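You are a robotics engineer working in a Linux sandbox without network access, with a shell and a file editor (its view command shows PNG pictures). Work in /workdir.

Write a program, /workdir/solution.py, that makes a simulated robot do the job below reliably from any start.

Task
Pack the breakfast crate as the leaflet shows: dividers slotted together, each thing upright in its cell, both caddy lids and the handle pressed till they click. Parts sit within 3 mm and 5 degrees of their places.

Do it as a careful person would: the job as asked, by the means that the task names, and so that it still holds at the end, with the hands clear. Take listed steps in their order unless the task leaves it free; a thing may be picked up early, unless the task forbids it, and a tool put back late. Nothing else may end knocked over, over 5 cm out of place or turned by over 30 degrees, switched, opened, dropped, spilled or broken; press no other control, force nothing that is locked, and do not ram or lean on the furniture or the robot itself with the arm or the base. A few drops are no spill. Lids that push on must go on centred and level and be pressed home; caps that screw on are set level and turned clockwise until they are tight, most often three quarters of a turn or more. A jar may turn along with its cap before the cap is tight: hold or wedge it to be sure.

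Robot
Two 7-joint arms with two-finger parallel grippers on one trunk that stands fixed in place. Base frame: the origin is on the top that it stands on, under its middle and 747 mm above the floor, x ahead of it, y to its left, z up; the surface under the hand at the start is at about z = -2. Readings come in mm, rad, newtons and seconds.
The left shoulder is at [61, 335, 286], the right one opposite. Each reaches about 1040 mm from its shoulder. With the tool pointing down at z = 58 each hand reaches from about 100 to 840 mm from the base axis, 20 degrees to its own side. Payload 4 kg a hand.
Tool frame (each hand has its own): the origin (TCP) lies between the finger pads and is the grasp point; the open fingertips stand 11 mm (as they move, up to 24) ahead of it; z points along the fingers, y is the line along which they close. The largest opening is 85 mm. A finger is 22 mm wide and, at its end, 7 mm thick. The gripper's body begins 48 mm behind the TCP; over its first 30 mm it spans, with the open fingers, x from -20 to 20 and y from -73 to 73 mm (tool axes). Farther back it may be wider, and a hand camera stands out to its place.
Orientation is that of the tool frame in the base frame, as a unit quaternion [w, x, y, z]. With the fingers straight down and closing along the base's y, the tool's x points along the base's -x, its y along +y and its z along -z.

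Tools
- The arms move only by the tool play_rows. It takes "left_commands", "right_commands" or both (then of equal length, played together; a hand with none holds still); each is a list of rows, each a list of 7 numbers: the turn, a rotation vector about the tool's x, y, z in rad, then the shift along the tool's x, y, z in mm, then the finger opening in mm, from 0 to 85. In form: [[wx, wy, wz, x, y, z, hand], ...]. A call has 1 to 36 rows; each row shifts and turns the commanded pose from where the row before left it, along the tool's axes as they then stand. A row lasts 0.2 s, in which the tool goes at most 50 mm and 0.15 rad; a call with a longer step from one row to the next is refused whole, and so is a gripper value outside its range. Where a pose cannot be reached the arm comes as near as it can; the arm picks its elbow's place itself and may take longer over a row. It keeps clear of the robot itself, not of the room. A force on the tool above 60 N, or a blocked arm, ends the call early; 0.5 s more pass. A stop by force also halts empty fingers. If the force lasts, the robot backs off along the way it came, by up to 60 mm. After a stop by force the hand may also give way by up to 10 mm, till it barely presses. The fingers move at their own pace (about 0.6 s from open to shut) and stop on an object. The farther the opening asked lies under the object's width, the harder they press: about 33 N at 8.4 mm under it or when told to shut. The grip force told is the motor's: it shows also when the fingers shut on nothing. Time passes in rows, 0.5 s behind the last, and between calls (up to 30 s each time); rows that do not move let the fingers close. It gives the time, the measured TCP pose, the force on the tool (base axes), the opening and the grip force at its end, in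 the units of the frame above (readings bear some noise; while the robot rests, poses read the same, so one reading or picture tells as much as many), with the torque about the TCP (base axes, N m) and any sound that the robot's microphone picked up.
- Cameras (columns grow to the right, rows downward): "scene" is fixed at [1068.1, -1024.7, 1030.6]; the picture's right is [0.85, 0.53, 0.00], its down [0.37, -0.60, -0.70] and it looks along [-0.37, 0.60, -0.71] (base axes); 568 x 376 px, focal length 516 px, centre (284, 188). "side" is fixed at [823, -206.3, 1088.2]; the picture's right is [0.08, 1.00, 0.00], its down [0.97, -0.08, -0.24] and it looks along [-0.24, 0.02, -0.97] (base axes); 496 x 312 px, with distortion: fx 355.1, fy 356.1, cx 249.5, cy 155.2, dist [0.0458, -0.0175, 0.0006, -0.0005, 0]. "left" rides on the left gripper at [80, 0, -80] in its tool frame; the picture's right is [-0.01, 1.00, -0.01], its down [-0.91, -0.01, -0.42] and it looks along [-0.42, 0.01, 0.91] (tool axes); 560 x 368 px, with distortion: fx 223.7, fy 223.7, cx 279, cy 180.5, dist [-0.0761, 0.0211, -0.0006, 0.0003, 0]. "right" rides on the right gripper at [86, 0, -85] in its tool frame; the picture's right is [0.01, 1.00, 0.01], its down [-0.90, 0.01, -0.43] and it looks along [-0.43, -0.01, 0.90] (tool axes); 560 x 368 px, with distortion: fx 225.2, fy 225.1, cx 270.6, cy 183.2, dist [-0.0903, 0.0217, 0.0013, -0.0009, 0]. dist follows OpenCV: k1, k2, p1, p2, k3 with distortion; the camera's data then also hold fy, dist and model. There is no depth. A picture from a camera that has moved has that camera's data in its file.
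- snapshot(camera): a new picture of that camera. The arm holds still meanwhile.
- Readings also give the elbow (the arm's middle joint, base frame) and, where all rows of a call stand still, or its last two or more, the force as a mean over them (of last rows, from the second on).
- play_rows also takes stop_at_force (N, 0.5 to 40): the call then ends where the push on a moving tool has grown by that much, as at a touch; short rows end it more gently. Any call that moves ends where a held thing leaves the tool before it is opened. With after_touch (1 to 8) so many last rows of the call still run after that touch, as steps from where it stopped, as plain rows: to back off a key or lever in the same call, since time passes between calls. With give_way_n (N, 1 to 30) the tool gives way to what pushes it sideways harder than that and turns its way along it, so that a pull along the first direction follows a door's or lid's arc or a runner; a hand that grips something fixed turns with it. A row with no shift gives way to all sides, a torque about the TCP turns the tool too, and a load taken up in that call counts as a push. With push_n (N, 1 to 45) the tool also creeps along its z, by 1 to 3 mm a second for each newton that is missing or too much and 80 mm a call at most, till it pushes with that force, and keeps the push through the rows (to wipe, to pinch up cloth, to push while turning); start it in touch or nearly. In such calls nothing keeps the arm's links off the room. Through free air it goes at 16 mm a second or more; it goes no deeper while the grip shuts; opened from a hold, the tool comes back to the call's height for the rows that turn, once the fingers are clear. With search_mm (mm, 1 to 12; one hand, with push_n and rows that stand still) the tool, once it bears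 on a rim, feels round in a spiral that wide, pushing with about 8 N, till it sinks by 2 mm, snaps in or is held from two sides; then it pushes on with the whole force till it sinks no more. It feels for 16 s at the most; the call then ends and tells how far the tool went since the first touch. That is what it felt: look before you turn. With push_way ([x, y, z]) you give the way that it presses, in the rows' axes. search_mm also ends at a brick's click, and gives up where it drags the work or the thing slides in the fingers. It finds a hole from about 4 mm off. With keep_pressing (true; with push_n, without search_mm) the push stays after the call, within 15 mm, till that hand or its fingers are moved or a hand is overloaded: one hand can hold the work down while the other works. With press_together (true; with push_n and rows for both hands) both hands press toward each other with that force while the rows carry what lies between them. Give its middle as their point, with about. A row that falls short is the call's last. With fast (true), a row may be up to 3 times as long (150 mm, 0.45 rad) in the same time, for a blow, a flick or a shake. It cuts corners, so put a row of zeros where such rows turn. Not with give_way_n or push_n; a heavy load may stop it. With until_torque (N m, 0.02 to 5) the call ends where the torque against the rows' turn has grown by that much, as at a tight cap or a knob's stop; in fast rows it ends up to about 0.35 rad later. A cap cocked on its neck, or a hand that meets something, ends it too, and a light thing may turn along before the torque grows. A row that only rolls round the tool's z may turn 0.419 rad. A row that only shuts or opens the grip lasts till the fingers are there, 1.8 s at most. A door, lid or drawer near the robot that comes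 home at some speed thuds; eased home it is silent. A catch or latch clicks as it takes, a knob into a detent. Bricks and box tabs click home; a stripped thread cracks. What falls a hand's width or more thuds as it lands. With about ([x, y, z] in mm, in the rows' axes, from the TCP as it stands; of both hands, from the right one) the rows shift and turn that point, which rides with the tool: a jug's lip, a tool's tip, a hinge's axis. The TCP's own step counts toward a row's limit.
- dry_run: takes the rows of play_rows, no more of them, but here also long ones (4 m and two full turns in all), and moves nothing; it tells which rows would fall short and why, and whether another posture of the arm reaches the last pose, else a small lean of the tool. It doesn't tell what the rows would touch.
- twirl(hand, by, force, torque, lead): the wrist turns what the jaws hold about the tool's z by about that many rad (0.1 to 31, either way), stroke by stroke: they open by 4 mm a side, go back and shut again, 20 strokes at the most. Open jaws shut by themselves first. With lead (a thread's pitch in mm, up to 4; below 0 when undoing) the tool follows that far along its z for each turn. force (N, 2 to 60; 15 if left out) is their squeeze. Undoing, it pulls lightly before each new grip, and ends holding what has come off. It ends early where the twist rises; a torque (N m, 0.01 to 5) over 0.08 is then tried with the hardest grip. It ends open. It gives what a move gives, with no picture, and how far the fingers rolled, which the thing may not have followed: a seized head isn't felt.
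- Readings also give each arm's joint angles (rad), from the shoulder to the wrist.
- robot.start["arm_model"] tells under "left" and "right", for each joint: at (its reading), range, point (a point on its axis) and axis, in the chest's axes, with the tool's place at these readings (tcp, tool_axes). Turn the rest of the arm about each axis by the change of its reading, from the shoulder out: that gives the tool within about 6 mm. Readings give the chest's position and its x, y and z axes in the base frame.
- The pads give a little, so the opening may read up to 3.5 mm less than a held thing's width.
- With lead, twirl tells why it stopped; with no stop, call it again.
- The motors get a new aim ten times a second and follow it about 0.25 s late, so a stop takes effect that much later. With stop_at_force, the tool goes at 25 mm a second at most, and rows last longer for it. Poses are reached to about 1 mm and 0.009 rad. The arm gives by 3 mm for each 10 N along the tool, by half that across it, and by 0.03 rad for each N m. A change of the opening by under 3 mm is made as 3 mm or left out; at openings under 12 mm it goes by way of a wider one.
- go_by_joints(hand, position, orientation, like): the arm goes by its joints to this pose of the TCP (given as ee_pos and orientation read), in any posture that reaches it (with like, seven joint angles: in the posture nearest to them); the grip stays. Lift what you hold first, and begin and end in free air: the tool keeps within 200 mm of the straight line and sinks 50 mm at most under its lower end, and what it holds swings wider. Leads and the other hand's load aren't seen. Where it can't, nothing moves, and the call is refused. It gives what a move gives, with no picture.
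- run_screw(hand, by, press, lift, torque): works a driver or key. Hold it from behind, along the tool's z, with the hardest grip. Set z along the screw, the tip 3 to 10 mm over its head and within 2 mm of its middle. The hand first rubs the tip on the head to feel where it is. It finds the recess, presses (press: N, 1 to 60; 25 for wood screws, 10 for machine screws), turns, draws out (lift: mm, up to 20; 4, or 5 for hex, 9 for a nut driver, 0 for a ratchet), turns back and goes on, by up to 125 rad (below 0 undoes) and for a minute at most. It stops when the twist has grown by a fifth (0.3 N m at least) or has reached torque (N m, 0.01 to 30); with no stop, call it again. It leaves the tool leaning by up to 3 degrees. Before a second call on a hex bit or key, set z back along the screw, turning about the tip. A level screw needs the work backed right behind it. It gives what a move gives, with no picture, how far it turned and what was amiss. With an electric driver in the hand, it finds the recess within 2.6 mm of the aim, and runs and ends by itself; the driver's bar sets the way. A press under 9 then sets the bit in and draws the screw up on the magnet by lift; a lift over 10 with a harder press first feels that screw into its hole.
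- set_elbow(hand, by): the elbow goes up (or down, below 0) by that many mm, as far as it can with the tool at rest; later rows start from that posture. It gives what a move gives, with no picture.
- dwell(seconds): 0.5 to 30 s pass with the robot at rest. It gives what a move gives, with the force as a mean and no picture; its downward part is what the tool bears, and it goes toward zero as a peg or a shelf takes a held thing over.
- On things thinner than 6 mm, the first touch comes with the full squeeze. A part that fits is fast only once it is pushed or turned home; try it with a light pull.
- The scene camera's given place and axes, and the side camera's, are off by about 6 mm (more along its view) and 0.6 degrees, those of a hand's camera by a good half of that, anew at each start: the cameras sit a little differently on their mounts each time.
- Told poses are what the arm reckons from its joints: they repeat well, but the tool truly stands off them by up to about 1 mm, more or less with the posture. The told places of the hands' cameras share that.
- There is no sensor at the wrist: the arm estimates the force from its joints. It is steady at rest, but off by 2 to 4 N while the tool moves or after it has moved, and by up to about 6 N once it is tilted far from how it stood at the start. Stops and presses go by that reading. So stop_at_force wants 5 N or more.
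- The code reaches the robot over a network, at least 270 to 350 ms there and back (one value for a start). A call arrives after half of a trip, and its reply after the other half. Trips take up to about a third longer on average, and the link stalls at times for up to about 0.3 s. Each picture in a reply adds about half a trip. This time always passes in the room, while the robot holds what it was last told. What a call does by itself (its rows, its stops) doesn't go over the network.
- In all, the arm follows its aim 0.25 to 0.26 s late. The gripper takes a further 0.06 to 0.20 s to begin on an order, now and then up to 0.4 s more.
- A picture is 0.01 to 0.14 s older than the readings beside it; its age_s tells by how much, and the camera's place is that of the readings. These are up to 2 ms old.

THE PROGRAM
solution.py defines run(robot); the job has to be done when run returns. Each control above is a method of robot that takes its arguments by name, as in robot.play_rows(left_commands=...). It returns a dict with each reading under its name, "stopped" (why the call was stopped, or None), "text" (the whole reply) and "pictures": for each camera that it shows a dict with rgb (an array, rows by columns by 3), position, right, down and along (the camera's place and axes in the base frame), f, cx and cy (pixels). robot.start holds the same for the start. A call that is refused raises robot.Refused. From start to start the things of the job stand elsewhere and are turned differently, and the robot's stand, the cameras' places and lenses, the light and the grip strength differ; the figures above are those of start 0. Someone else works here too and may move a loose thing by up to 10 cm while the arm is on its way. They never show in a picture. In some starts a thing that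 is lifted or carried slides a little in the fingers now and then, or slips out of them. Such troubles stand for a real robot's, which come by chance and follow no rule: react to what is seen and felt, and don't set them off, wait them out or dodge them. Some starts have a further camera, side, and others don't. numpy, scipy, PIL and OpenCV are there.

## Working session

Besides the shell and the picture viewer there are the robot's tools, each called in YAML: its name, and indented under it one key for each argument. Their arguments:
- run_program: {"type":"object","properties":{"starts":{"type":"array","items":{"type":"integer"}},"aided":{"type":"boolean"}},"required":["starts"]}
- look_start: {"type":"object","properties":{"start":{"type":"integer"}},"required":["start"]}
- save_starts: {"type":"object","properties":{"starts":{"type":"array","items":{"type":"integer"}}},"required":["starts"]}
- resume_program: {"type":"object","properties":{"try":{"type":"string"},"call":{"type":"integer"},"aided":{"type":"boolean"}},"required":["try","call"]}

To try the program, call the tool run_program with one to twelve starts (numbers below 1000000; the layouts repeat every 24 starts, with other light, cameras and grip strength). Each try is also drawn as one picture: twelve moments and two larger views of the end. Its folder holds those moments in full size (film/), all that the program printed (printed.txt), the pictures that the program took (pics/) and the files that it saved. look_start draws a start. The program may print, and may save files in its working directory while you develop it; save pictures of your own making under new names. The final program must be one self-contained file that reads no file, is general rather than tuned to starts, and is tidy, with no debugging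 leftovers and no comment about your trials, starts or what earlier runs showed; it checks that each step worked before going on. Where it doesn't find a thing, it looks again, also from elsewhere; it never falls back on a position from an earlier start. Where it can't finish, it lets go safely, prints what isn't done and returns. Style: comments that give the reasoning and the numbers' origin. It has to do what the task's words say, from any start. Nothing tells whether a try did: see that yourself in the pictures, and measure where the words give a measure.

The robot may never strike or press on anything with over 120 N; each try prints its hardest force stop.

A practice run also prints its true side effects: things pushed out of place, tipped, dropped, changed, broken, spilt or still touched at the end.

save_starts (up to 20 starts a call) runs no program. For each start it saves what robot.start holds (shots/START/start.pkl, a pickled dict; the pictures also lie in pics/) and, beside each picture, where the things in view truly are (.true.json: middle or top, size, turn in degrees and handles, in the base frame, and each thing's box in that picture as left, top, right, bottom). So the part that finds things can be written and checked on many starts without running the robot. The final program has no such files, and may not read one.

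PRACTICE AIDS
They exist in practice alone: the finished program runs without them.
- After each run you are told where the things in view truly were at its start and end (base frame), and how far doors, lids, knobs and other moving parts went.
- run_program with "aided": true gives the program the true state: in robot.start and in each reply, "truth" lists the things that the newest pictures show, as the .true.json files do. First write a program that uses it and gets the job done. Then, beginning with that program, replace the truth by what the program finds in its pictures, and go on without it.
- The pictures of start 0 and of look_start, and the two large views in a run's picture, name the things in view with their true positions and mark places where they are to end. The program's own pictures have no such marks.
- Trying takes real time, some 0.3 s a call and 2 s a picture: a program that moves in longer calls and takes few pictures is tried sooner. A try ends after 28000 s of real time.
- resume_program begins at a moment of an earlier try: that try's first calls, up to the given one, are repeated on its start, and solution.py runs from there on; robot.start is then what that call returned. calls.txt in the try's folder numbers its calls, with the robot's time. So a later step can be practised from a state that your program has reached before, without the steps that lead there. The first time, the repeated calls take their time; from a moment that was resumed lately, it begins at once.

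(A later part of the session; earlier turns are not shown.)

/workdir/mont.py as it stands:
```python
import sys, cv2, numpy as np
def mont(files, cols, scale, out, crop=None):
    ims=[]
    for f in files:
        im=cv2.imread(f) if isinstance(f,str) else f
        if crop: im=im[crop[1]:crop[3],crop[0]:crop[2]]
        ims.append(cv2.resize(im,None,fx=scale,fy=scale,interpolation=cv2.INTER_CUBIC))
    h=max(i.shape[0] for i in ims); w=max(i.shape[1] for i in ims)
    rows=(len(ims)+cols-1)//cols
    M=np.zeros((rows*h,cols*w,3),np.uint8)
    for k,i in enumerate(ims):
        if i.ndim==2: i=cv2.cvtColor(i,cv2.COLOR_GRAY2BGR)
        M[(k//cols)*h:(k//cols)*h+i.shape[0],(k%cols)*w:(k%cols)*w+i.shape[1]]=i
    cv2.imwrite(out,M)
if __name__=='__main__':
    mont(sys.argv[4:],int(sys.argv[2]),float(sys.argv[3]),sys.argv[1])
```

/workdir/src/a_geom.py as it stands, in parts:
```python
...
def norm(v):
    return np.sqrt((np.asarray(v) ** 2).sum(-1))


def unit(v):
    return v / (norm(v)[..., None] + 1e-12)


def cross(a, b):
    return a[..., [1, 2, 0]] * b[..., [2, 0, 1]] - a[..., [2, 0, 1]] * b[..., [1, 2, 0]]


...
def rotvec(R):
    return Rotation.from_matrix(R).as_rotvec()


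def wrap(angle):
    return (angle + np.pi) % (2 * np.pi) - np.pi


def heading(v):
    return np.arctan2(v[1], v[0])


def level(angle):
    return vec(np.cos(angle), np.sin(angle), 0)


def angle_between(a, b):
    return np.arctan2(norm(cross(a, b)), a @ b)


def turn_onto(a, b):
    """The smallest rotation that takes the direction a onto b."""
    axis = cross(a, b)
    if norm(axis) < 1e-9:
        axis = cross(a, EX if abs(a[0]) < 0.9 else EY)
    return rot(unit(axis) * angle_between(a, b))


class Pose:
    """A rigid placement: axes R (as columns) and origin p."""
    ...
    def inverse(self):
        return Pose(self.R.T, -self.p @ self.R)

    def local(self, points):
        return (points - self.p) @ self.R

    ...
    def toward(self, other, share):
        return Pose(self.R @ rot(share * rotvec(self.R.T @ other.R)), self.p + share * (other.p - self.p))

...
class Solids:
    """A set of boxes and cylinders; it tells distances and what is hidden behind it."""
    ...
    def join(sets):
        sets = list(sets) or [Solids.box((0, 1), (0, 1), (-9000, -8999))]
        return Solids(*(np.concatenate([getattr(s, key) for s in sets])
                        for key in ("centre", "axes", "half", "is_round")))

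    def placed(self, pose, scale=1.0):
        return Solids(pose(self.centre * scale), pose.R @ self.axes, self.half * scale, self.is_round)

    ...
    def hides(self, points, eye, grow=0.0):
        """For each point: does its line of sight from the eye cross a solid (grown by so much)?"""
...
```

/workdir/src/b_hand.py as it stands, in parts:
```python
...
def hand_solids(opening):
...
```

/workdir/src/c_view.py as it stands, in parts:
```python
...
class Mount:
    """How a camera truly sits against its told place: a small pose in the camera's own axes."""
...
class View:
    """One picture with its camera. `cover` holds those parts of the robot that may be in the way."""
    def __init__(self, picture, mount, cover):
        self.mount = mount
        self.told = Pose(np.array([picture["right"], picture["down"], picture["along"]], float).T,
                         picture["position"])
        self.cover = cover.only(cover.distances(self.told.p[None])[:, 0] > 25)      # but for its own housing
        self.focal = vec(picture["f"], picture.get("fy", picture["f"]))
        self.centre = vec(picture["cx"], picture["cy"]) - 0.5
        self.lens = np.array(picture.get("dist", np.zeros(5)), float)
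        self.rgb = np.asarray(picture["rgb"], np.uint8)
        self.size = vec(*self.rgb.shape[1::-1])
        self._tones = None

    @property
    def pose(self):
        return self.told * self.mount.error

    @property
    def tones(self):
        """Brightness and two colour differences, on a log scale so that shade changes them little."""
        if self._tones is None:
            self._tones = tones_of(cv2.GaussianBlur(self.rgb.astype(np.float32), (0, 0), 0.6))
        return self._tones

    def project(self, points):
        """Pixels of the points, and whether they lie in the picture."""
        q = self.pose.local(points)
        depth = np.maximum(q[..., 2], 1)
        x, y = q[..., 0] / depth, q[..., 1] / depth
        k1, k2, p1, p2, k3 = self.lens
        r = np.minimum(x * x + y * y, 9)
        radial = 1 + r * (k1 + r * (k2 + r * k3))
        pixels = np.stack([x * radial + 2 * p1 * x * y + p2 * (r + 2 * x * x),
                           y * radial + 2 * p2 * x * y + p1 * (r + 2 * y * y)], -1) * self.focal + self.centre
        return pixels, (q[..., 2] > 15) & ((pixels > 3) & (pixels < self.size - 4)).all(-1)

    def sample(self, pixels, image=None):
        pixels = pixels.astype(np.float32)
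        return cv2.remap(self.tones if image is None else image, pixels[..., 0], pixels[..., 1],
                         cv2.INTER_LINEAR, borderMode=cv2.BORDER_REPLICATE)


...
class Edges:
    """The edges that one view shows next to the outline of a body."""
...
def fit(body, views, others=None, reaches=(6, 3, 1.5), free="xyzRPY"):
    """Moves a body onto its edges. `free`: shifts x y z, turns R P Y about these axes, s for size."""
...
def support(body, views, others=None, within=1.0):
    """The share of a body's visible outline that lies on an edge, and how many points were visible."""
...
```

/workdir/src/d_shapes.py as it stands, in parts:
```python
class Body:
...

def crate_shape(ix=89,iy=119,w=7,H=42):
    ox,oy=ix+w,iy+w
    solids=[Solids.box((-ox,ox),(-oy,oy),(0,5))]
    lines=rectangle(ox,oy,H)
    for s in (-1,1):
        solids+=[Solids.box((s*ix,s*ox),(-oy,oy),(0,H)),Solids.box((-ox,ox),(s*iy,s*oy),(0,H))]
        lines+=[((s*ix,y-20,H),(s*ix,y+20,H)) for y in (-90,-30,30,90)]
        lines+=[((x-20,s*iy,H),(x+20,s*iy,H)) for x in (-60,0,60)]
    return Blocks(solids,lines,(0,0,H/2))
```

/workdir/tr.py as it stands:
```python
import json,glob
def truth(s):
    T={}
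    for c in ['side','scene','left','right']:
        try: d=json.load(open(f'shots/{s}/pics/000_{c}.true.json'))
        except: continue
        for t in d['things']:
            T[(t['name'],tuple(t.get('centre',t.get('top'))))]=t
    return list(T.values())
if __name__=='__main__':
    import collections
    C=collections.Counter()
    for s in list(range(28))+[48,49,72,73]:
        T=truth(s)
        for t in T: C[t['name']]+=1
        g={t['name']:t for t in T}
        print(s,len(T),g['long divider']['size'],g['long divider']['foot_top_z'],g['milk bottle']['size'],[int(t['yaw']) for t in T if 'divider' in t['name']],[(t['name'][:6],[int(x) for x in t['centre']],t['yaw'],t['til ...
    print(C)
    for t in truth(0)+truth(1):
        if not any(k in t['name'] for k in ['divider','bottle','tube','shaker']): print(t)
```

```bash
cd /workdir; sed -i 's/ix=89,iy=119,w=7,H=42/ix=88.1,iy=118.1,w=8.1,H=40/' src/d_shapes.py; cat >> src/d_shapes.py <<'EOF'
CRATE=crate_shape()
EOF
cat > src/e_find.py <<'EOF'
# ----------------------------------------------------------------------------------------------
# Finding things without a first guess
# ----------------------------------------------------------------------------------------------

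def grid_points(frame, xs, ys, z=0.0):
    x, y = np.meshgrid(xs, ys, indexing="ij")
    return frame(np.stack([x, y, np.full(x.shape, z)], -1))


def edge_field(views, points):
    """Edges in a plane of grid points, as a mean over the views: strength times e^(2i direction).

    Edges that truly lie in the plane fall on the same cells in every view; others are smeared out.
    """
    total, count = np.zeros(points.shape[:2] + (2,), np.float32), np.zeros(points.shape[:2], np.float32)
    for view in views:
        pixels, seen = view.project(points)
        seen &= view.sample(pixels, view.open) > 0.5
        flat = cv2.GaussianBlur(view.sample(pixels), (0, 0), 0.7)
        gx, gy = np.gradient(flat, axis=(0, 1))
        field = np.stack([(gx * gx - gy * gy).sum(-1), 2 * (gx * gy).sum(-1)], -1)
        total += seen[..., None] * field / (norm(field)[..., None] + Edges.CLEAR ** 2)
        count += seen
    return total / (count[..., None] + 0.3)


def peaks(score, spacing, most, least=0.0):
    """Indices of the highest local maxima."""
    top = (score == ndimage.maximum_filter(score, spacing)) & (score > least)
    return np.argwhere(top)[np.argsort(-score[top])[:most]]


def turned_field(field, angle):
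    """The field in axes turned by `angle` about the grid's middle: above 0 for edges across the new x."""
    side = len(field)
    matrix = cv2.getRotationMatrix2D(((side - 1) / 2,) * 2, -angle / DEG, 1)
    return cv2.warpAffine(field @ np.float32([np.cos(2 * angle), np.sin(2 * angle)]), matrix, (side, side))


def find_crate(views):
    """The crate, by the rectangle of its rim, anywhere in the arms' reach. None if it isn't seen."""
    pitch, rim = 3, 46
    cells = pitch * np.arange(-190, 191)
    middle = Pose(p=(480, 0, 0))
    field = edge_field(views, grid_points(middle, cells, cells, rim))
    half_x, half_y = round(92 / pitch), round(122 / pitch)
    angles = np.arange(-90, 90, 3) * DEG
    scores = []
    for angle in angles:
        across = turned_field(field, angle)
        long, short = cv2.blur(across, (2 * half_y, 5)), cv2.blur(-across, (5, 2 * half_x))
        sides = [np.roll(long, k * half_x, 0) for k in (-1, 1)] + [np.roll(short, k * half_y, 1) for k in (-1, 1)]
        scores.append(np.prod(np.maximum(sides, 0.02), 0))
    best, which = np.max(scores, 0), np.argmax(scores, 0)
    tried = []
    for i, j in peaks(best, 7, 5):
        R = rot(angles[which[i, j]] * UP)
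        crate = Body("crate", CRATE, Pose(R, middle.p + R @ vec(cells[i], cells[j], rim - 40)), 1.0)
        fit(crate, views, reaches=(8, 6, 4), free="xyzY")
        tried.append((support(crate, views, within=4)[0], crate))
    score, crate = max(tried, key=lambda pair: pair[0], default=(0, None))
    print(np.round([t[0] for t in tried],2), np.round(np.sort(best[tuple(peaks(best,7,5).T)])[::-1]**.25,2))  #DBG
    return crate if score > 0.45 else None


EOF
python3 - <<'EOF'
s=open('src/c_view.py').read()
s=s.replace("""        self._tones = None
""","""        self._tones = self._open = None
""").replace("""    def project(self, points):""","""    @property
    def open(self):
        \"\"\"1 where a pixel shows the room, 0 where it shows the robot.\"\"\"
        if self._open is None:
            width, height = self.size.astype(int)
            pixels = np.stack(np.meshgrid(np.arange(3.5, width, 8), np.arange(3.5, height, 8)), -1)
            far = self.pose.p + 2500 * self.rays(pixels.reshape(-1, 2))
            free = ~self.cover.hides(far, self.pose.p, 3).reshape(pixels.shape[:2])
            self._open = cv2.resize(free.astype(np.uint8), (width, height), interpolation=cv2.INTER_NEAREST)
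        return self._open

    def rays(self, pixels):
        matrix = np.array([[self.focal[0], 0, self.centre[0]], [0, self.focal[1], self.centre[1]], [0, 0, 1]])
        flat = cv2.undistortPoints(np.array(pixels, float)[:, None], matrix, self.lens)[:, 0]
        return unit(np.column_stack([flat, np.ones(len(flat))])) @ self.pose.R.T

    def project(self, points):""")
open('src/c_view.py','w').write(s)
EOF
cat >> src/b_hand.py <<'EOF'
# The arm as shoulder, elbow and wrist; lengths and joint ranges are those of the robot's arm model.
SHOULDER = {"left": vec(61, 335, 286), "right": vec(61, -335, 286)}
UPPER_ARM, FOREARM, WRIST_TO_TCP = 421, 314, 310
HANDS = tuple(SHOULDER)


def tool_pose(readings, hand):
    w, x, y, z = readings[hand + "_orientation"]
    return Pose(Rotation.from_quat([x, y, z, w]).as_matrix(), readings[hand + "_ee_pos"])


def arm_solids(readings, hand):
    tool, elbow = tool_pose(readings, hand), vec(*readings[hand + "_elbow"])
    shoulder, wrist = SHOULDER[hand], tool((0, 0, -WRIST_TO_TCP))
    return Solids.join([hand_solids(np.clip(readings[hand + "_gripper_width"], 0, 85)).placed(tool),
                        Solids.rod(tool((0, 0, -200)), tool((0, 0, -WRIST_TO_TCP - 45)), 55),
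                        Solids.rod(wrist, elbow, 55), Solids.rod(elbow, shoulder, 60),
                        Solids.rod(shoulder * (1, 1, 0), shoulder + 50 * UP, 55)])


def robot_solids(readings):
    return Solids.join(arm_solids(readings, hand) for hand in HANDS)


EOF
cat > dev/t2.py <<'EOF'
from L import *
out={}
for s in list(range(28))+[48,49,72,73]:
    st=pickle.load(open(f'/workdir/shots/{s}/start.pkl','rb'))
    t=time.time()
    V=[View(p,Mount(),robot_solids(st)) for c,p in st['pictures'].items() if c!='side']
    c=find_crate(V)
    T=truth(s); d=np.mean([t['centre'] for t in T if 'divider' in t['name']],0)
    L=c.pose.local(np.array([t['centre'] for t in T if 'divider' not in t['name']]))
    print(s,c.pose.p.round(),round(heading(c.pose.x)/DEG,1),c.pose.local(d).round(),L.min(0)[:2].round(),L.max(0)[:2].round(),round(time.time()-t,1))
EOF
cd dev; python3 t2.py | paste - -
```

```text
[0.74 0.42 0.38 0.34 0.42] [0.41 0.27 0.26 0.24 0.23]	
numpy/_core/fromnumeric.py:3860: RuntimeWarning: Mean of empty slice.
  return _methods._mean(a, axis=axis, dtype=dtype,
numpy/_core/_methods.py:144: RuntimeWarning: invalid value encountered in scalar divide
  ret = ret.dtype.type(ret / rcount)
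Traceback (most recent call last):
  File "/workdir/dev/t2.py", line 9, in <module>
    L=c.pose.local(np.array([t['centre'] for t in T if 'divider' not in t['name']]))
  File "/workdir/src/a_geom.py", line 81, in local
    return (points - self.p) @ self.R
            ~~~~~~~^~~~~~~~
ValueError: operands could not be broadcast together with shapes (0,) (3,) 
```

```bash
cd /workdir; sed -i "s#f'shots/#f'/workdir/shots/#" tr.py; cd dev; python3 t2.py | paste - -
```

```text
[0.74 0.42 0.38 0.34 0.42] [0.41 0.27 0.26 0.24 0.23]	0 [ 486. -123.    3.] -10.0 [ 34. 256.  26.] [-188. -436.] [180. -18.] 0.6
[0.8  0.49 0.48 0.5  0.47] [0.44 0.33 0.33 0.26 0.24]	1 [516. -22.  -2.] 3.9 [ 33. 262.  24.] [-200. -435.] [180.  20.] 0.8
[0.68 0.58 0.59 0.45 0.43] [0.48 0.31 0.3  0.3  0.29]	2 [498. -42.   9.] -11.8 [ 50. 249.  15.] [-129. -430.] [ 192. -120.] 0.8
[0.77 0.5  0.44 0.5  0.5 ] [0.5  0.27 0.25 0.25 0.25]	3 [491. 117.   5.] 12.8 [ 41. 266.  19.] [-131. -458.] [ 165. -211.] 0.6
[0.85 0.46 0.48 0.45 0.47] [0.61 0.28 0.27 0.27 0.27]	4 [504. 108.   6.] 5.6 [ 33. 265.  25.] [-170. -430.] [ 184. -105.] 0.3
[0.7  0.48 0.48 0.45 0.41] [0.51 0.25 0.24 0.24 0.24]	5 [521.  82.   3.] -41.6 [ 41. 256.  20.] [-131. -474.] [159. -42.] 0.4
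[0.72 0.52 0.42 0.52 0.45] [0.43 0.32 0.31 0.3  0.28]	6 [484.  87.   5.] 14.4 [ 35. 239.  17.] [-137. -437.] [197. -99.] 0.4
[0.87 0.46 0.45 0.44 0.47] [0.55 0.3  0.3  0.29 0.28]	7 [523. -35.   1.] -9.5 [ 38. 256.  27.] [-203. -394.] [184. -10.] 0.4
[0.82 0.56 0.56 0.57 0.56] [0.52 0.38 0.35 0.35 0.29]	8 [527.  46.   1.] 3.5 [ 31. 235.  20.] [-165. -437.] [ 151. -178.] 0.4
[0.7  0.46 0.49 0.47 0.45] [0.42 0.29 0.27 0.26 0.25]	9 [469. -12.   2.] -6.5 [ 36. 245.  23.] [-135. -488.] [176. -52.] 0.4
[0.8  0.59 0.61 0.6  0.52] [0.45 0.28 0.28 0.24 0.22]	10 [470. 138.  -2.] 7.5 [ 37. 261.  29.] [-182. -464.] [195.   6.] 0.3
[0.75 0.39 0.43 0.41 0.4 ] [0.47 0.26 0.25 0.25 0.25]	11 [504.  -2.   5.] -2.3 [ 39. 251.  21.] [-106. -437.] [ 182. -106.] 0.4
[0.74 0.56 0.59 0.55 0.45] [0.58 0.33 0.33 0.3  0.3 ]	12 [509.  45.   3.] -42.8 [ 38. 265.  24.] [-198. -480.] [147.  13.] 0.4
[0.81 0.42 0.42 0.43 0.41] [0.51 0.3  0.28 0.27 0.26]	13 [461.  38.   4.] -5.7 [ 32. 260.  21.] [-214. -397.] [156.  36.] 0.4
[0.88 0.49 0.45 0.47 0.46] [0.63 0.33 0.33 0.31 0.31]	14 [520.  42.   4.] 7.3 [ 31. 241.  22.] [-198. -438.] [143. -89.] 0.4
[0.78 0.47 0.42 0.43 0.44] [0.52 0.26 0.26 0.25 0.23]	15 [505.  65.   7.] -34.5 [ 31. 259.  16.] [-218. -411.] [ 145. -160.] 0.4
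[0.74 0.46 0.44 0.44 0.49] [0.5  0.3  0.29 0.28 0.27]	16 [480.  45.   7.] 1.0 [ 27. 252.  23.] [-204. -505.] [ 143. -151.] 0.4
[0.87 0.55 0.52 0.5  0.55] [0.63 0.33 0.33 0.32 0.31]	17 [513.  87.   4.] 10.3 [ 38. 249.  23.] [-133. -489.] [ 166. -174.] 0.4
[0.9  0.52 0.47 0.43 0.49] [0.62 0.26 0.2  0.2  0.2 ]	18 [516.  -2.   6.] 2.4 [ 43. 252.  20.] [-213. -401.] [ 154. -131.] 0.4
[0.79 0.45 0.43 0.45 0.45] [0.55 0.33 0.27 0.27 0.26]	19 [494.  77.   1.] -6.0 [ 41. 249.  22.] [-192. -449.] [185. -93.] 0.4
[0.7  0.49 0.5  0.56 0.48] [0.39 0.27 0.25 0.25 0.22]	20 [524.  40.   2.] 8.2 [ 31. 242.  28.] [-113. -508.] [ 178. -194.] 0.4
[0.67 0.47 0.42 0.5  0.46] [0.4  0.34 0.32 0.32 0.31]	21 [509.  53.   5.] -32.9 [ 26. 250.  18.] [-207. -475.] [ 170. -191.] 0.4
[0.74 0.46 0.42 0.39 0.46] [0.42 0.23 0.23 0.22 0.22]	22 [544.  26.   2.] 1.6 [ 39. 259.  26.] [-202. -497.] [ 188. -136.] 0.4
[0.71 0.44 0.46 0.42 0.39] [0.46 0.26 0.25 0.25 0.25]	23 [446.  64.   6.] 9.6 [ 27. 258.  16.] [ -96. -479.] [ 183. -177.] 0.3
[0.69 0.49 0.51 0.5  0.44] [0.46 0.29 0.29 0.29 0.28]	24 [ 490. -123.    4.] -10.1 [ 30. 255.  25.] [-191. -437.] [176. -19.] 0.4
[0.79 0.58 0.52 0.41 0.44] [0.54 0.37 0.29 0.27 0.26]	25 [515. -16.   4.] 4.2 [ 34. 256.  18.] [-202. -440.] [179.  13.] 0.5
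[0.81 0.49 0.37 0.6  0.4 ] [0.59 0.33 0.23 0.22 0.22]	26 [505. -44.   7.] -11.6 [ 43. 249.  17.] [-137. -430.] [ 183. -121.] 0.4
[0.83 0.46 0.46 0.45 0.46] [0.58 0.36 0.35 0.33 0.33]	27 [498. 127.   3.] 13.4 [ 34. 258.  21.] [-142. -466.] [ 153. -220.] 0.4
[0.83 0.45 0.42 0.51 0.43] [0.59 0.25 0.24 0.23 0.23]	48 [ 487. -118.    6.] -9.3 [ 37. 250.  23.] [-189. -441.] [177. -20.] 0.4
[0.7  0.53 0.49 0.5  0.49] [0.46 0.32 0.26 0.24 0.24]	49 [517. -25.   5.] 3.7 [ 30. 265.  17.] [-201. -432.] [180.  23.] 0.4
[0.83 0.45 0.36 0.39 0.36] [0.55 0.27 0.25 0.23 0.23]	72 [ 489. -123.    8.] -9.8 [ 32. 254.  21.] [-191. -437.] [177. -18.] 0.4
[0.75 0.51 0.52 0.47 0.42] [0.47 0.33 0.33 0.32 0.27]	73 [517. -14.   2.] 3.9 [ 31. 255.  20.] [-202. -442.] [178.  12.] 0.4
```

```bash
cd /workdir; cat > src/g_arm.py <<'EOF'
# ----------------------------------------------------------------------------------------------
# Moving an arm
# ----------------------------------------------------------------------------------------------

FLIP = np.diag([1.0, -1, -1])


def tool_axes(way, yaw):
    """A tool that points down with its x (the camera's side) at this heading, then leans onto `way`."""
    return turn_onto(-UP, way) @ rot(yaw * UP) @ FLIP


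def posture(hand, pose):
    """The arm with its elbow up: elbow, wrist, bend of the wrist and roll of the last joint."""
    wrist = pose((0, 0, -WRIST_TO_TCP))
    span = wrist - SHOULDER[hand]
    side = unit(cross(UP, span))
    cosine = (UPPER_ARM ** 2 + span @ span - FOREARM ** 2) / (2 * UPPER_ARM * norm(span))
    elbow = SHOULDER[hand] + UPPER_ARM * rot(-side * np.arccos(np.clip(cosine, -1, 1))) @ unit(span)
    forearm = unit(wrist - elbow)
    hinge = unit(cross(forearm, pose.z))
    if hinge @ side < -0.5:
        hinge = -hinge
    return elbow, wrist, angle_between(forearm, pose.z), np.arctan2(hinge @ pose.x, -hinge @ pose.y)


def strain(hand, pose):
    """How near a pose takes the arm to an end of its range: 0 is at ease, 1 is at the end."""
    _, wrist, bend, roll = posture(hand, pose)
    span = wrist - SHOULDER[hand]
    return max(0, (norm(span) - 650) / 80, (330 - norm(span)) / 75, (160 - norm(span[:2])) / 100,
               (bend - 1.7) / 0.33, (abs(roll) - 2.2) / 0.8, (0.45 - bend) / 0.5)


def wound_yaw(hand, pose):
    """The tool's yaw, counted so that going from one value to another never passes the wrist's stop."""
    yaw = heading(turn_onto(pose.z, -UP) @ pose.x)
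    _, wrist, _, roll = posture(hand, pose)
    near = heading(wrist - SHOULDER[hand]) + roll
    return near + wrap(yaw - near)


def glide(hand, start, end, pace, swing=0.14):
    """Poses from start (left out) to end on a straight line, at most `pace` mm and `swing` rad apart."""
    distance, angle = start.gap(end)
    if angle < 0.6:
        count = int(max(distance / pace, angle / swing)) + 1
        return [start.toward(end, (k + 1) / count) for k in range(count)]
    first, last = wound_yaw(hand, start), wound_yaw(hand, end)
    leans = [rotvec(turn_onto(-UP, pose.z)) for pose in (start, end)]
    count = int(max(distance / pace, angle / swing)) + 1
    while True:
        poses = [Pose(rot(leans[0] + t * (leans[1] - leans[0])) @ rot((first + t * (last - first)) * UP) @ FLIP,
                      start.p + t * (end.p - start.p)) for t in np.linspace(0, 1, count + 1)]
        widest = max(a.gap(b)[1] for a, b in zip(poses, poses[1:]))
        if widest <= swing:
            return poses[1:]
        count = int(count * widest / swing) + 1


class Arm:
    def __init__(self, cell, hand):
        self.cell, self.hand = cell, hand
        self.aim = self.pose
        self.opening = 85.0
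        self.camera = self.pose.inverse() * cell.first_views[hand].told

    @property
    def pose(self):
        return tool_pose(self.cell.readings, self.hand)

    def rows(self, poses, start=None):
        rows = []
        for a, b in zip([start or self.aim] + poses, poses):
            rows.append([*map(float, rotvec(a.R.T @ b.R)), *map(float, a.local(b.p)), float(self.opening)])
        return rows

    def route(self, corners, pace=48, swing=0.14):
        poses = [self.aim]
        for corner in corners:
            poses += glide(self.hand, poses[-1], corner, pace, swing)
        return poses[1:]

    def can(self, corners):
        rows = self.rows(self.route(corners, 400, 0.7))
        try:
            text = self.cell.robot.dry_run(**{self.hand + "_commands": rows})["text"]
        except self.cell.robot.Refused:
            return False
        if "in reach" not in text: print(text)  #DBG
        return "every row is in reach" in text

    def go(self, corners, pace=48, **options):
        poses = self.route(corners, pace)
        for first in range(0, len(poses), 36):
            part = poses[first:first + 36]
            reply = self.cell.call("play_rows", **{self.hand + "_commands": self.rows(part)}, **options)
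            self.aim = part[-1]
            if reply["stopped"] or self.aim.gap(self.pose)[0] > 4:
                self.aim = self.pose
                break
        return reply

    def viewpoint(self, eye, target, yaw):
        """The tool's pose that puts its camera at `eye`, aimed at `target`, the tool's x about at `yaw`."""
        along = unit(target - eye)
        right = unit(cross(along, level(yaw)))
        return Pose(np.array([right, cross(along, right), along]).T, eye) * self.camera.inverse()


class Cell:
    def __init__(self, robot):
        self.robot, self.readings = robot, robot.start
        self.mounts = {name: Mount() for name in robot.start["pictures"]}
        self.first_views = {name: View(picture, self.mounts[name], robot_solids(self.readings))
                            for name, picture in robot.start["pictures"].items()}
        self.arms = {hand: Arm(self, hand) for hand in HANDS}

    def call(self, name, **arguments):
        self.readings = getattr(self.robot, name)(**arguments)
        return self.readings

    def snapshot(self, camera):
        picture = self.robot.snapshot(camera=camera)["pictures"][camera]
        return View(picture, self.mounts[camera], robot_solids(self.readings))
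EOF
cat > dev/rec.py <<'EOF'
import pickle as _pk, time as _tm
class Rec:
    """dev wrapper: records every call"""
    def __init__(s,r):
        s._r=r; s.start=r.start; s.Refused=r.Refused; s._f=open('rec.pkl','wb'); s.n=0; s.t0=_tm.time(); s.inside=0
        _pk.dump(('start',{},r.start),s._f)
    def __getattr__(s,name):
        def f(**kw):
            t=_tm.time()
            try: out=getattr(s._r,name)(**kw)
            finally: s.inside+=_tm.time()-t
            s.n+=1
            _pk.dump((name,kw,out),s._f); s._f.flush()
            return out
        return f
EOF
cat > dev/survey_run.py <<'EOF'
def run(robot):
    robot=Rec(robot)
    cell=Cell(robot)
    crate=find_crate(list(cell.first_views.values()))
    F=crate.pose; y0=heading(F.x)
    def park(h):
        a=cell.arms[h]; p=SHOULDER[h]*(1,1,0)+(300,np.sign(SHOULDER[h][1])*170,380)
        a.go([Pose(tool_axes(-UP,heading(p-SHOULDER[h])),p)])
    S={'left':[((150,0,280),(20,0),0),((-20,30,280),(-20,30),0),((0,230,280),(0,50),90),((30,520,330),(30,330),90),((130,400,340),(50,380),0),((110,250,300),(40,250),0),((30,150,310),(30,350),-90),((0,-60,280),(0,40),-90)],
       'right':[((0,-520,320),(0,-370),-90),((0,-250,280),(0,-70),-90),((170,0,280),(40,0),0),((200,-250,320),(110,-250),0),((200,-470,320),(110,-450),0),((-40,-420,320),(-170,-420),0),((-40,-200,320),(-170,-220),0),((-20,-10,300),(-110,0),0),((0,60,280),(0,-40),90),((0,-200,320),(0,-380),90)]}
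    park('right')
    for h in S:
        a=cell.arms[h]
        for eye,t,yaw in S[h]:
            pose=a.viewpoint(F(eye),F(t+(0,)),y0+yaw*DEG)
            if a.can([pose]):
                a.go([pose]); cell.snapshot(h)
                print(h,eye,round(strain(h,pose),2),np.round(posture(h,pose)[2:],2),cell.readings[h+'_joint angles'],np.round(pose.gap(a.pose),3))
            else: print(h,eye,'no',strain(h,pose))
        park(h)
    for c in ('scene','side'): cell.snapshot(c)
    print('.'*1500)
EOF
cat src/*.py dev/rec.py dev/survey_run.py > solution.py
```

```text
(no output)
```

run_program:
  starts: [0,12]

```text
start 0: the program ran to its end; ended at 83 s after 59 calls; force stops 0; side effects: none; picture: runs/005_start0/film.png
truly, at the start (base frame, mm): long divider middle [570.0, 157.0, 29.0], turned -10.0 degrees; long divider middle [576.0, 191.0, 29.0], turned -10.0 degrees; short divider middle [552.0, 54.0, 29.0], turned -10.0 degrees; short divider middle [558.0, 88.0, 29.0], turned 171.0 degrees; short divider middle [564.0, 122.0, 29.0], turned -10.0 degrees; milk bottle middle [365.0, -495.0, 64.0], turned -130.0 degrees; orange juice bottle middle [419.0, -554.0, 55.0], turned 150.0 degrees; berry juice bottle middle [298.0, -108.0, 41.0], turned -101.0 degrees; water bottle middle [510.0, -299.0, 64.0], turned -157.0 degrees; tea caddy middle [390.0, -318.0, 45.0], turned 125.0 degrees; muesli tube middle [488.0, -391.0, 53.0], turned 110.0 degrees; biscuit tube middle [570.0, -409.0, 53.0], turned -65.0 degrees; coffee caddy middle [634.0, -320.0, 45.0], turned 170.0 degrees; jam jar middle [420.0, -392.0, 39.0], turned 179.0 degrees; salt shaker middle [280.0, -476.0, 34.0], turned 83.0 degrees; pepper shaker middle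 [404.0, -452.0, 43.0], turned -162.0 degrees
truly, at the end (base frame, mm): long divider middle [570.0, 157.0, 29.0], turned -10.0 degrees; long divider middle [576.0, 191.0, 29.0], turned -10.0 degrees; short divider middle [552.0, 54.0, 29.0], turned -10.0 degrees; short divider middle [558.0, 88.0, 29.0], turned 171.0 degrees; short divider middle [564.0, 122.0, 29.0], turned -10.0 degrees; milk bottle middle [365.0, -495.0, 64.0], turned -130.0 degrees; orange juice bottle middle [419.0, -554.0, 55.0], turned 150.0 degrees; berry juice bottle middle [298.0, -108.0, 41.0], turned -101.0 degrees; water bottle middle [510.0, -299.0, 64.0], turned -157.0 degrees; tea caddy middle [390.0, -318.0, 45.0], turned 125.0 degrees; muesli tube middle [488.0, -391.0, 53.0], turned 110.0 degrees; biscuit tube middle [570.0, -409.0, 53.0], turned -65.0 degrees; coffee caddy middle [634.0, -320.0, 45.0], turned 170.0 degrees; jam jar middle [420.0, -392.0, 39.0], turned 179.0 degrees; salt shaker middle [280.0, -476.0, 34.0], turned 83.0 degrees; pepper shaker middle [404.0, -452.0, 43.0], turned -162.0 degrees
320) 0 [ 1.12 -1.21] [-0.033, 0.361, 0.724, 1.73, -0.25, 1.152, -0.927] [0.682 0.008]
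right (0, -250, 280) 0 [ 0.99 -1.72] [0.459, 0.328, 0.55, 1.847, -0.346, 1.03, -1.51] [1.3  0.01]
right (170, 0, 280) 0 [ 1.19 -0.56] [0.469, 0.635, 0.192, 1.325, -0.106, 1.187, -0.457] [1.502 0.008]
right (200, -250, 320) 0 [ 0.95 -0.09] [0.033, 0.436, 0.222, 1.595, -0.103, 0.949, 0.03] [0.661 0.008]
right (200, -470, 320) 0 [1.04 0.46] [-0.475, 0.531, 0.195, 1.436, -0.253, 1.068, 0.562] [0.446 0.007]
right (-40, -420, 320) 0 [0.97 0.52] [-0.464, 0.028, 0.251, 2.093, -0.035, 0.967, 0.55] [0.512 0.008]
right (-40, -200, 320) 0 [ 0.99 -0.44] [-0.047, -0.01, -0.225, 2.131, 0.105, 0.995, -0.421] [0.827 0.011]
right (-20, -10, 300) 0 [ 0.84 -0.92] [0.333, 0.276, -0.384, 1.929, 0.272, 0.862, -1.056] [0.951 0.011]
right (0, 60, 280) 0 [0.95 1.07] [-0.131, 0.56, -0.75, 1.672, 0.365, 0.995, 0.668] [1.549 0.009]
right (0, -200, 320) 0 [1.1 1.5] [-0.737, 0.34, -0.763, 1.766, 0.332, 1.154, 1.246] [0.394 0.01 ]
...............................................................................................................................................................................................................................................................................................................................................................................................................................................................................................................................................................................................................................................................................................................................................................................................................................................................................................................................................................................................................................................................................................................................................................................................................................................................................................................................................................................................................................................................................................................................................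.............

start 12: the program ran to its end; ended at 77 s after 55 calls; force stops 0; side effects: none; picture: runs/005_start12/film.png
truly, at the start (base frame, mm): long divider middle [751.0, 253.0, 27.0], turned -41.0 degrees; long divider middle [767.0, 272.0, 27.0], turned -43.0 degrees; short divider middle [665.0, 155.0, 27.0], turned -43.0 degrees; short divider middle [690.0, 181.0, 27.0], turned -43.0 degrees; short divider middle [714.0, 207.0, 27.0], turned -43.0 degrees; milk bottle middle [381.0, -201.0, 63.0], turned -23.0 degrees; orange juice bottle middle [280.0, -185.0, 63.0], turned -70.0 degrees; berry juice bottle middle [389.0, 173.0, 17.0], turned 30.0 degrees; water bottle middle [179.0, -199.0, 63.0], turned 102.0 degrees; tea caddy middle [237.0, -357.0, 17.0], turned 125.0 degrees; muesli tube middle [171.0, -29.0, 17.0], turned -121.0 degrees; biscuit tube middle [422.0, -122.0, 51.0], turned 137.0 degrees; coffee caddy middle [327.0, 92.0, 17.0], turned -141.0 degrees; jam jar middle [458.0, -220.0, 37.0], turned 89.0 degrees; salt shaker middle [70.0, -154.0, 16.0], turned -130.0 degrees; pepper shaker middle [334.0, -361.0, 41.0], turned -64.0 degrees
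truly, at the end (base frame, mm): long divider middle [751.0, 253.0, 27.0], turned -41.0 degrees; long divider middle [767.0, 272.0, 27.0], turned -43.0 degrees; short divider middle [665.0, 155.0, 27.0], turned -43.0 degrees; short divider middle [690.0, 181.0, 27.0], turned -43.0 degrees; short divider middle [714.0, 207.0, 27.0], turned -43.0 degrees; milk bottle middle [381.0, -201.0, 63.0], turned -23.0 degrees; orange juice bottle middle [280.0, -185.0, 63.0], turned -70.0 degrees; berry juice bottle middle [389.0, 173.0, 17.0], turned 30.0 degrees; water bottle middle [179.0, -199.0, 63.0], turned 102.0 degrees; tea caddy middle [237.0, -357.0, 17.0], turned 125.0 degrees; muesli tube middle [171.0, -29.0, 17.0], turned -121.0 degrees; biscuit tube middle [422.0, -122.0, 51.0], turned 137.0 degrees; coffee caddy middle [327.0, 92.0, 17.0], turned -141.0 degrees; jam jar middle [458.0, -220.0, 37.0], turned 89.0 degrees; salt shaker middle [70.0, -154.0, 16.0], turned -130.0 degrees; pepper shaker middle [334.0, -361.0, 41.0], turned -64.0 degrees
684, 2.293, -0.199, 1.21, -2.258] [1.423 0.01 ]
right (0, -250, 280) 1.1 [ 0.95 -3.08] [-1.74, -0.543, -1.937, 1.796, -0.574, 1.121, -2.433] [0.799 0.004]
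right (170, 0, 280) 0 [ 1.27 -1.42] [-2.335, -0.822, -2.473, 1.066, -0.44, 1.333, -1.073] [1.587 0.005]
right (200, -250, 320) 0 [ 0.92 -1.38] [-2.086, -0.311, -2.208, 1.888, -0.108, 0.899, -0.939] [1.208 0.005]
right (200, -470, 320) 0.37 [ 0.79 -0.69] [-2.14, 0.393, -2.22, 2.318, 0.539, 0.904, -1.229] [0.747 0.006]
right (-40, -420, 320) 0.24 [ 1.12 -2.15] [-1.864, 0.271, -3.012, 2.316, 0.183, 1.115, -2.079] [0.748 0.011]
right (-40, -200, 320) 0 [ 1.15 -1.89] [-1.778, -0.304, -2.576, 1.772, -0.047, 1.145, -1.632] [1.202 0.005]
right (-20, -10, 300) 0 [ 1.23 -1.86] [-1.977, -0.719, -2.609, 1.206, -0.143, 1.225, -1.557] [1.405 0.012]
right (0, 60, 280) 0 [1.01 0.09] [-2.246, -0.667, -2.642, 1.342, -0.429, 1.086, 0.4] [1.903 0.006]
right (0, -200, 320) 0 [1.1  0.18] [-2.044, -0.12, -2.454, 1.955, -0.113, 1.114, 0.368] [0.55  0.006]
............................................................................................................................................................................................................................................................................................................................................................................................................................................................................................................................................................................................................................................................................................................................................................................................................................................................................................................................................................................................................................................................................................................................................................................................................................................................................................................................................................................................................................................................................................................................................................
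```

```bash
cd /workdir; cat runs/*start12/printed.txt | cut -c1-200
```

```text
[0.75 0.54 0.57 0.53 0.55] [0.59 0.35 0.34 0.32 0.29]
left (150, 0, 280) 0.17 [ 1.48 -0.22] [0.515, 0.836, -0.209, 0.901, 0.188, 1.484, 0.145] [0.587 0.003]
left (-20, 30, 280) 0 [ 0.49 -0.56] [0.115, 0.363, -0.375, 1.965, 0.096, 0.471, 0.302] [1.089 0.   ]
left (0, 230, 280) 0 [1.5  0.97] [0.26, 0.773, 0.042, 0.984, -0.192, 1.51, -0.944] [0.471 0.   ]
left hand would fall short: row 1 (row 1: joint 6 at its end (1 is at the shoulder); short by 160.0 mm and 0.017 rad; no clear posture reaches the last pose from here)
left (30, 520, 330) no 2.469247436799857
left hand would fall short: row 2, 3 (row 2: joint 4 at its end (1 is at the shoulder); short by 11.0 mm and 0.052 rad; no clear posture reaches the last pose from here; it does with the tool turned b
left (130, 400, 340) no 1.797953166841505
left (110, 250, 300) 0.27 [ 1.31 -0.66] [0.082, 0.869, -0.234, 0.831, 0.131, 1.326, 0.583] [0.481 0.   ]
left (30, 150, 310) 0.36 [ 1.42 -2.09] [0.141, 0.85, -0.421, 0.794, 0.503, 1.459, 1.955] [0.533 0.004]
left (0, -60, 280) 0 [ 1.19 -1.88] [0.237, 0.688, -0.534, 1.299, 0.325, 1.225, 1.63] [1.048 0.002]
right (0, -520, 320) 0.82 [ 1.17 -2.85] [-0.724, -0.426, -0.684, 2.293, -0.199, 1.21, -2.258] [1.423 0.01 ]
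right (0, -250, 280) 1.1 [ 0.95 -3.08] [-1.74, -0.543, -1.937, 1.796, -0.574, 1.121, -2.433] [0.799 0.004]
right (170, 0, 280) 0 [ 1.27 -1.42] [-2.335, -0.822, -2.473, 1.066, -0.44, 1.333, -1.073] [1.587 0.005]
right (200, -250, 320) 0 [ 0.92 -1.38] [-2.086, -0.311, -2.208, 1.888, -0.108, 0.899, -0.939] [1.208 0.005]
right (200, -470, 320) 0.37 [ 0.79 -0.69] [-2.14, 0.393, -2.22, 2.318, 0.539, 0.904, -1.229] [0.747 0.006]
right (-40, -420, 320) 0.24 [ 1.12 -2.15] [-1.864, 0.271, -3.012, 2.316, 0.183, 1.115, -2.079] [0.748 0.011]
right (-40, -200, 320) 0 [ 1.15 -1.89] [-1.778, -0.304, -2.576, 1.772, -0.047, 1.145, -1.632] [1.202 0.005]
right (-20, -10, 300) 0 [ 1.23 -1.86] [-1.977, -0.719, -2.609, 1.206, -0.143, 1.225, -1.557] [1.405 0.012]
right (0, 60, 280) 0 [1.01 0.09] [-2.246, -0.667, -2.642, 1.342, -0.429, 1.086, 0.4] [1.903 0.006]
right (0, -200, 320) 0 [1.1  0.18] [-2.044, -0.12, -2.454, 1.955, -0.113, 1.114, 0.368] [0.55  0.006]
........................................................................................................................................................................................................
```

```bash
cd /workdir; cat >> dev/rec.py <<'EOF'
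_log=open('log.txt','w'); _print=print
def print(*a,**k): _print(*a,**k,file=_log,flush=True)
EOF
python3 - <<'EOF'
s=open('dev/survey_run.py').read()
s=s.replace("""            pose=a.viewpoint(F(eye),F(t+(0,)),y0+yaw*DEG)
""","""            C=[]
            for dx,dy,dw in itertools.product(range(-160,161,40),range(-160,161,40),range(-60,61,20)):
                p=a.viewpoint(F(eye)+(dx,dy,0),F(t+(0,)),y0+(yaw+dw)*DEG)
                if F.local(p.p)[0]<-200: continue
                C.append((np.hypot(dx,dy)/50+abs(dw)/30+20*max(0,strain(h,p)-.45),p))
            pose=min(C,key=lambda c:c[0])[1]
""").replace("    print('.'*1500)\n","""    a=cell.arms['right']; q=cell.readings['right_orientation']; j=cell.readings['right_joint angles']; t=cell.readings['clock']
    r=cell.call('go_by_joints',hand='right',position=list(a.pose.p),orientation=q,like=[-.5,j[1],0,j[3],0,j[5],0]); print(j,r['right_joint angles'],r['clock']-t,r['text'][-300:])
""")
open('dev/survey_run.py','w').write(s)
EOF
cat src/*.py dev/rec.py dev/survey_run.py > solution.py
```

```text
(no output)
```

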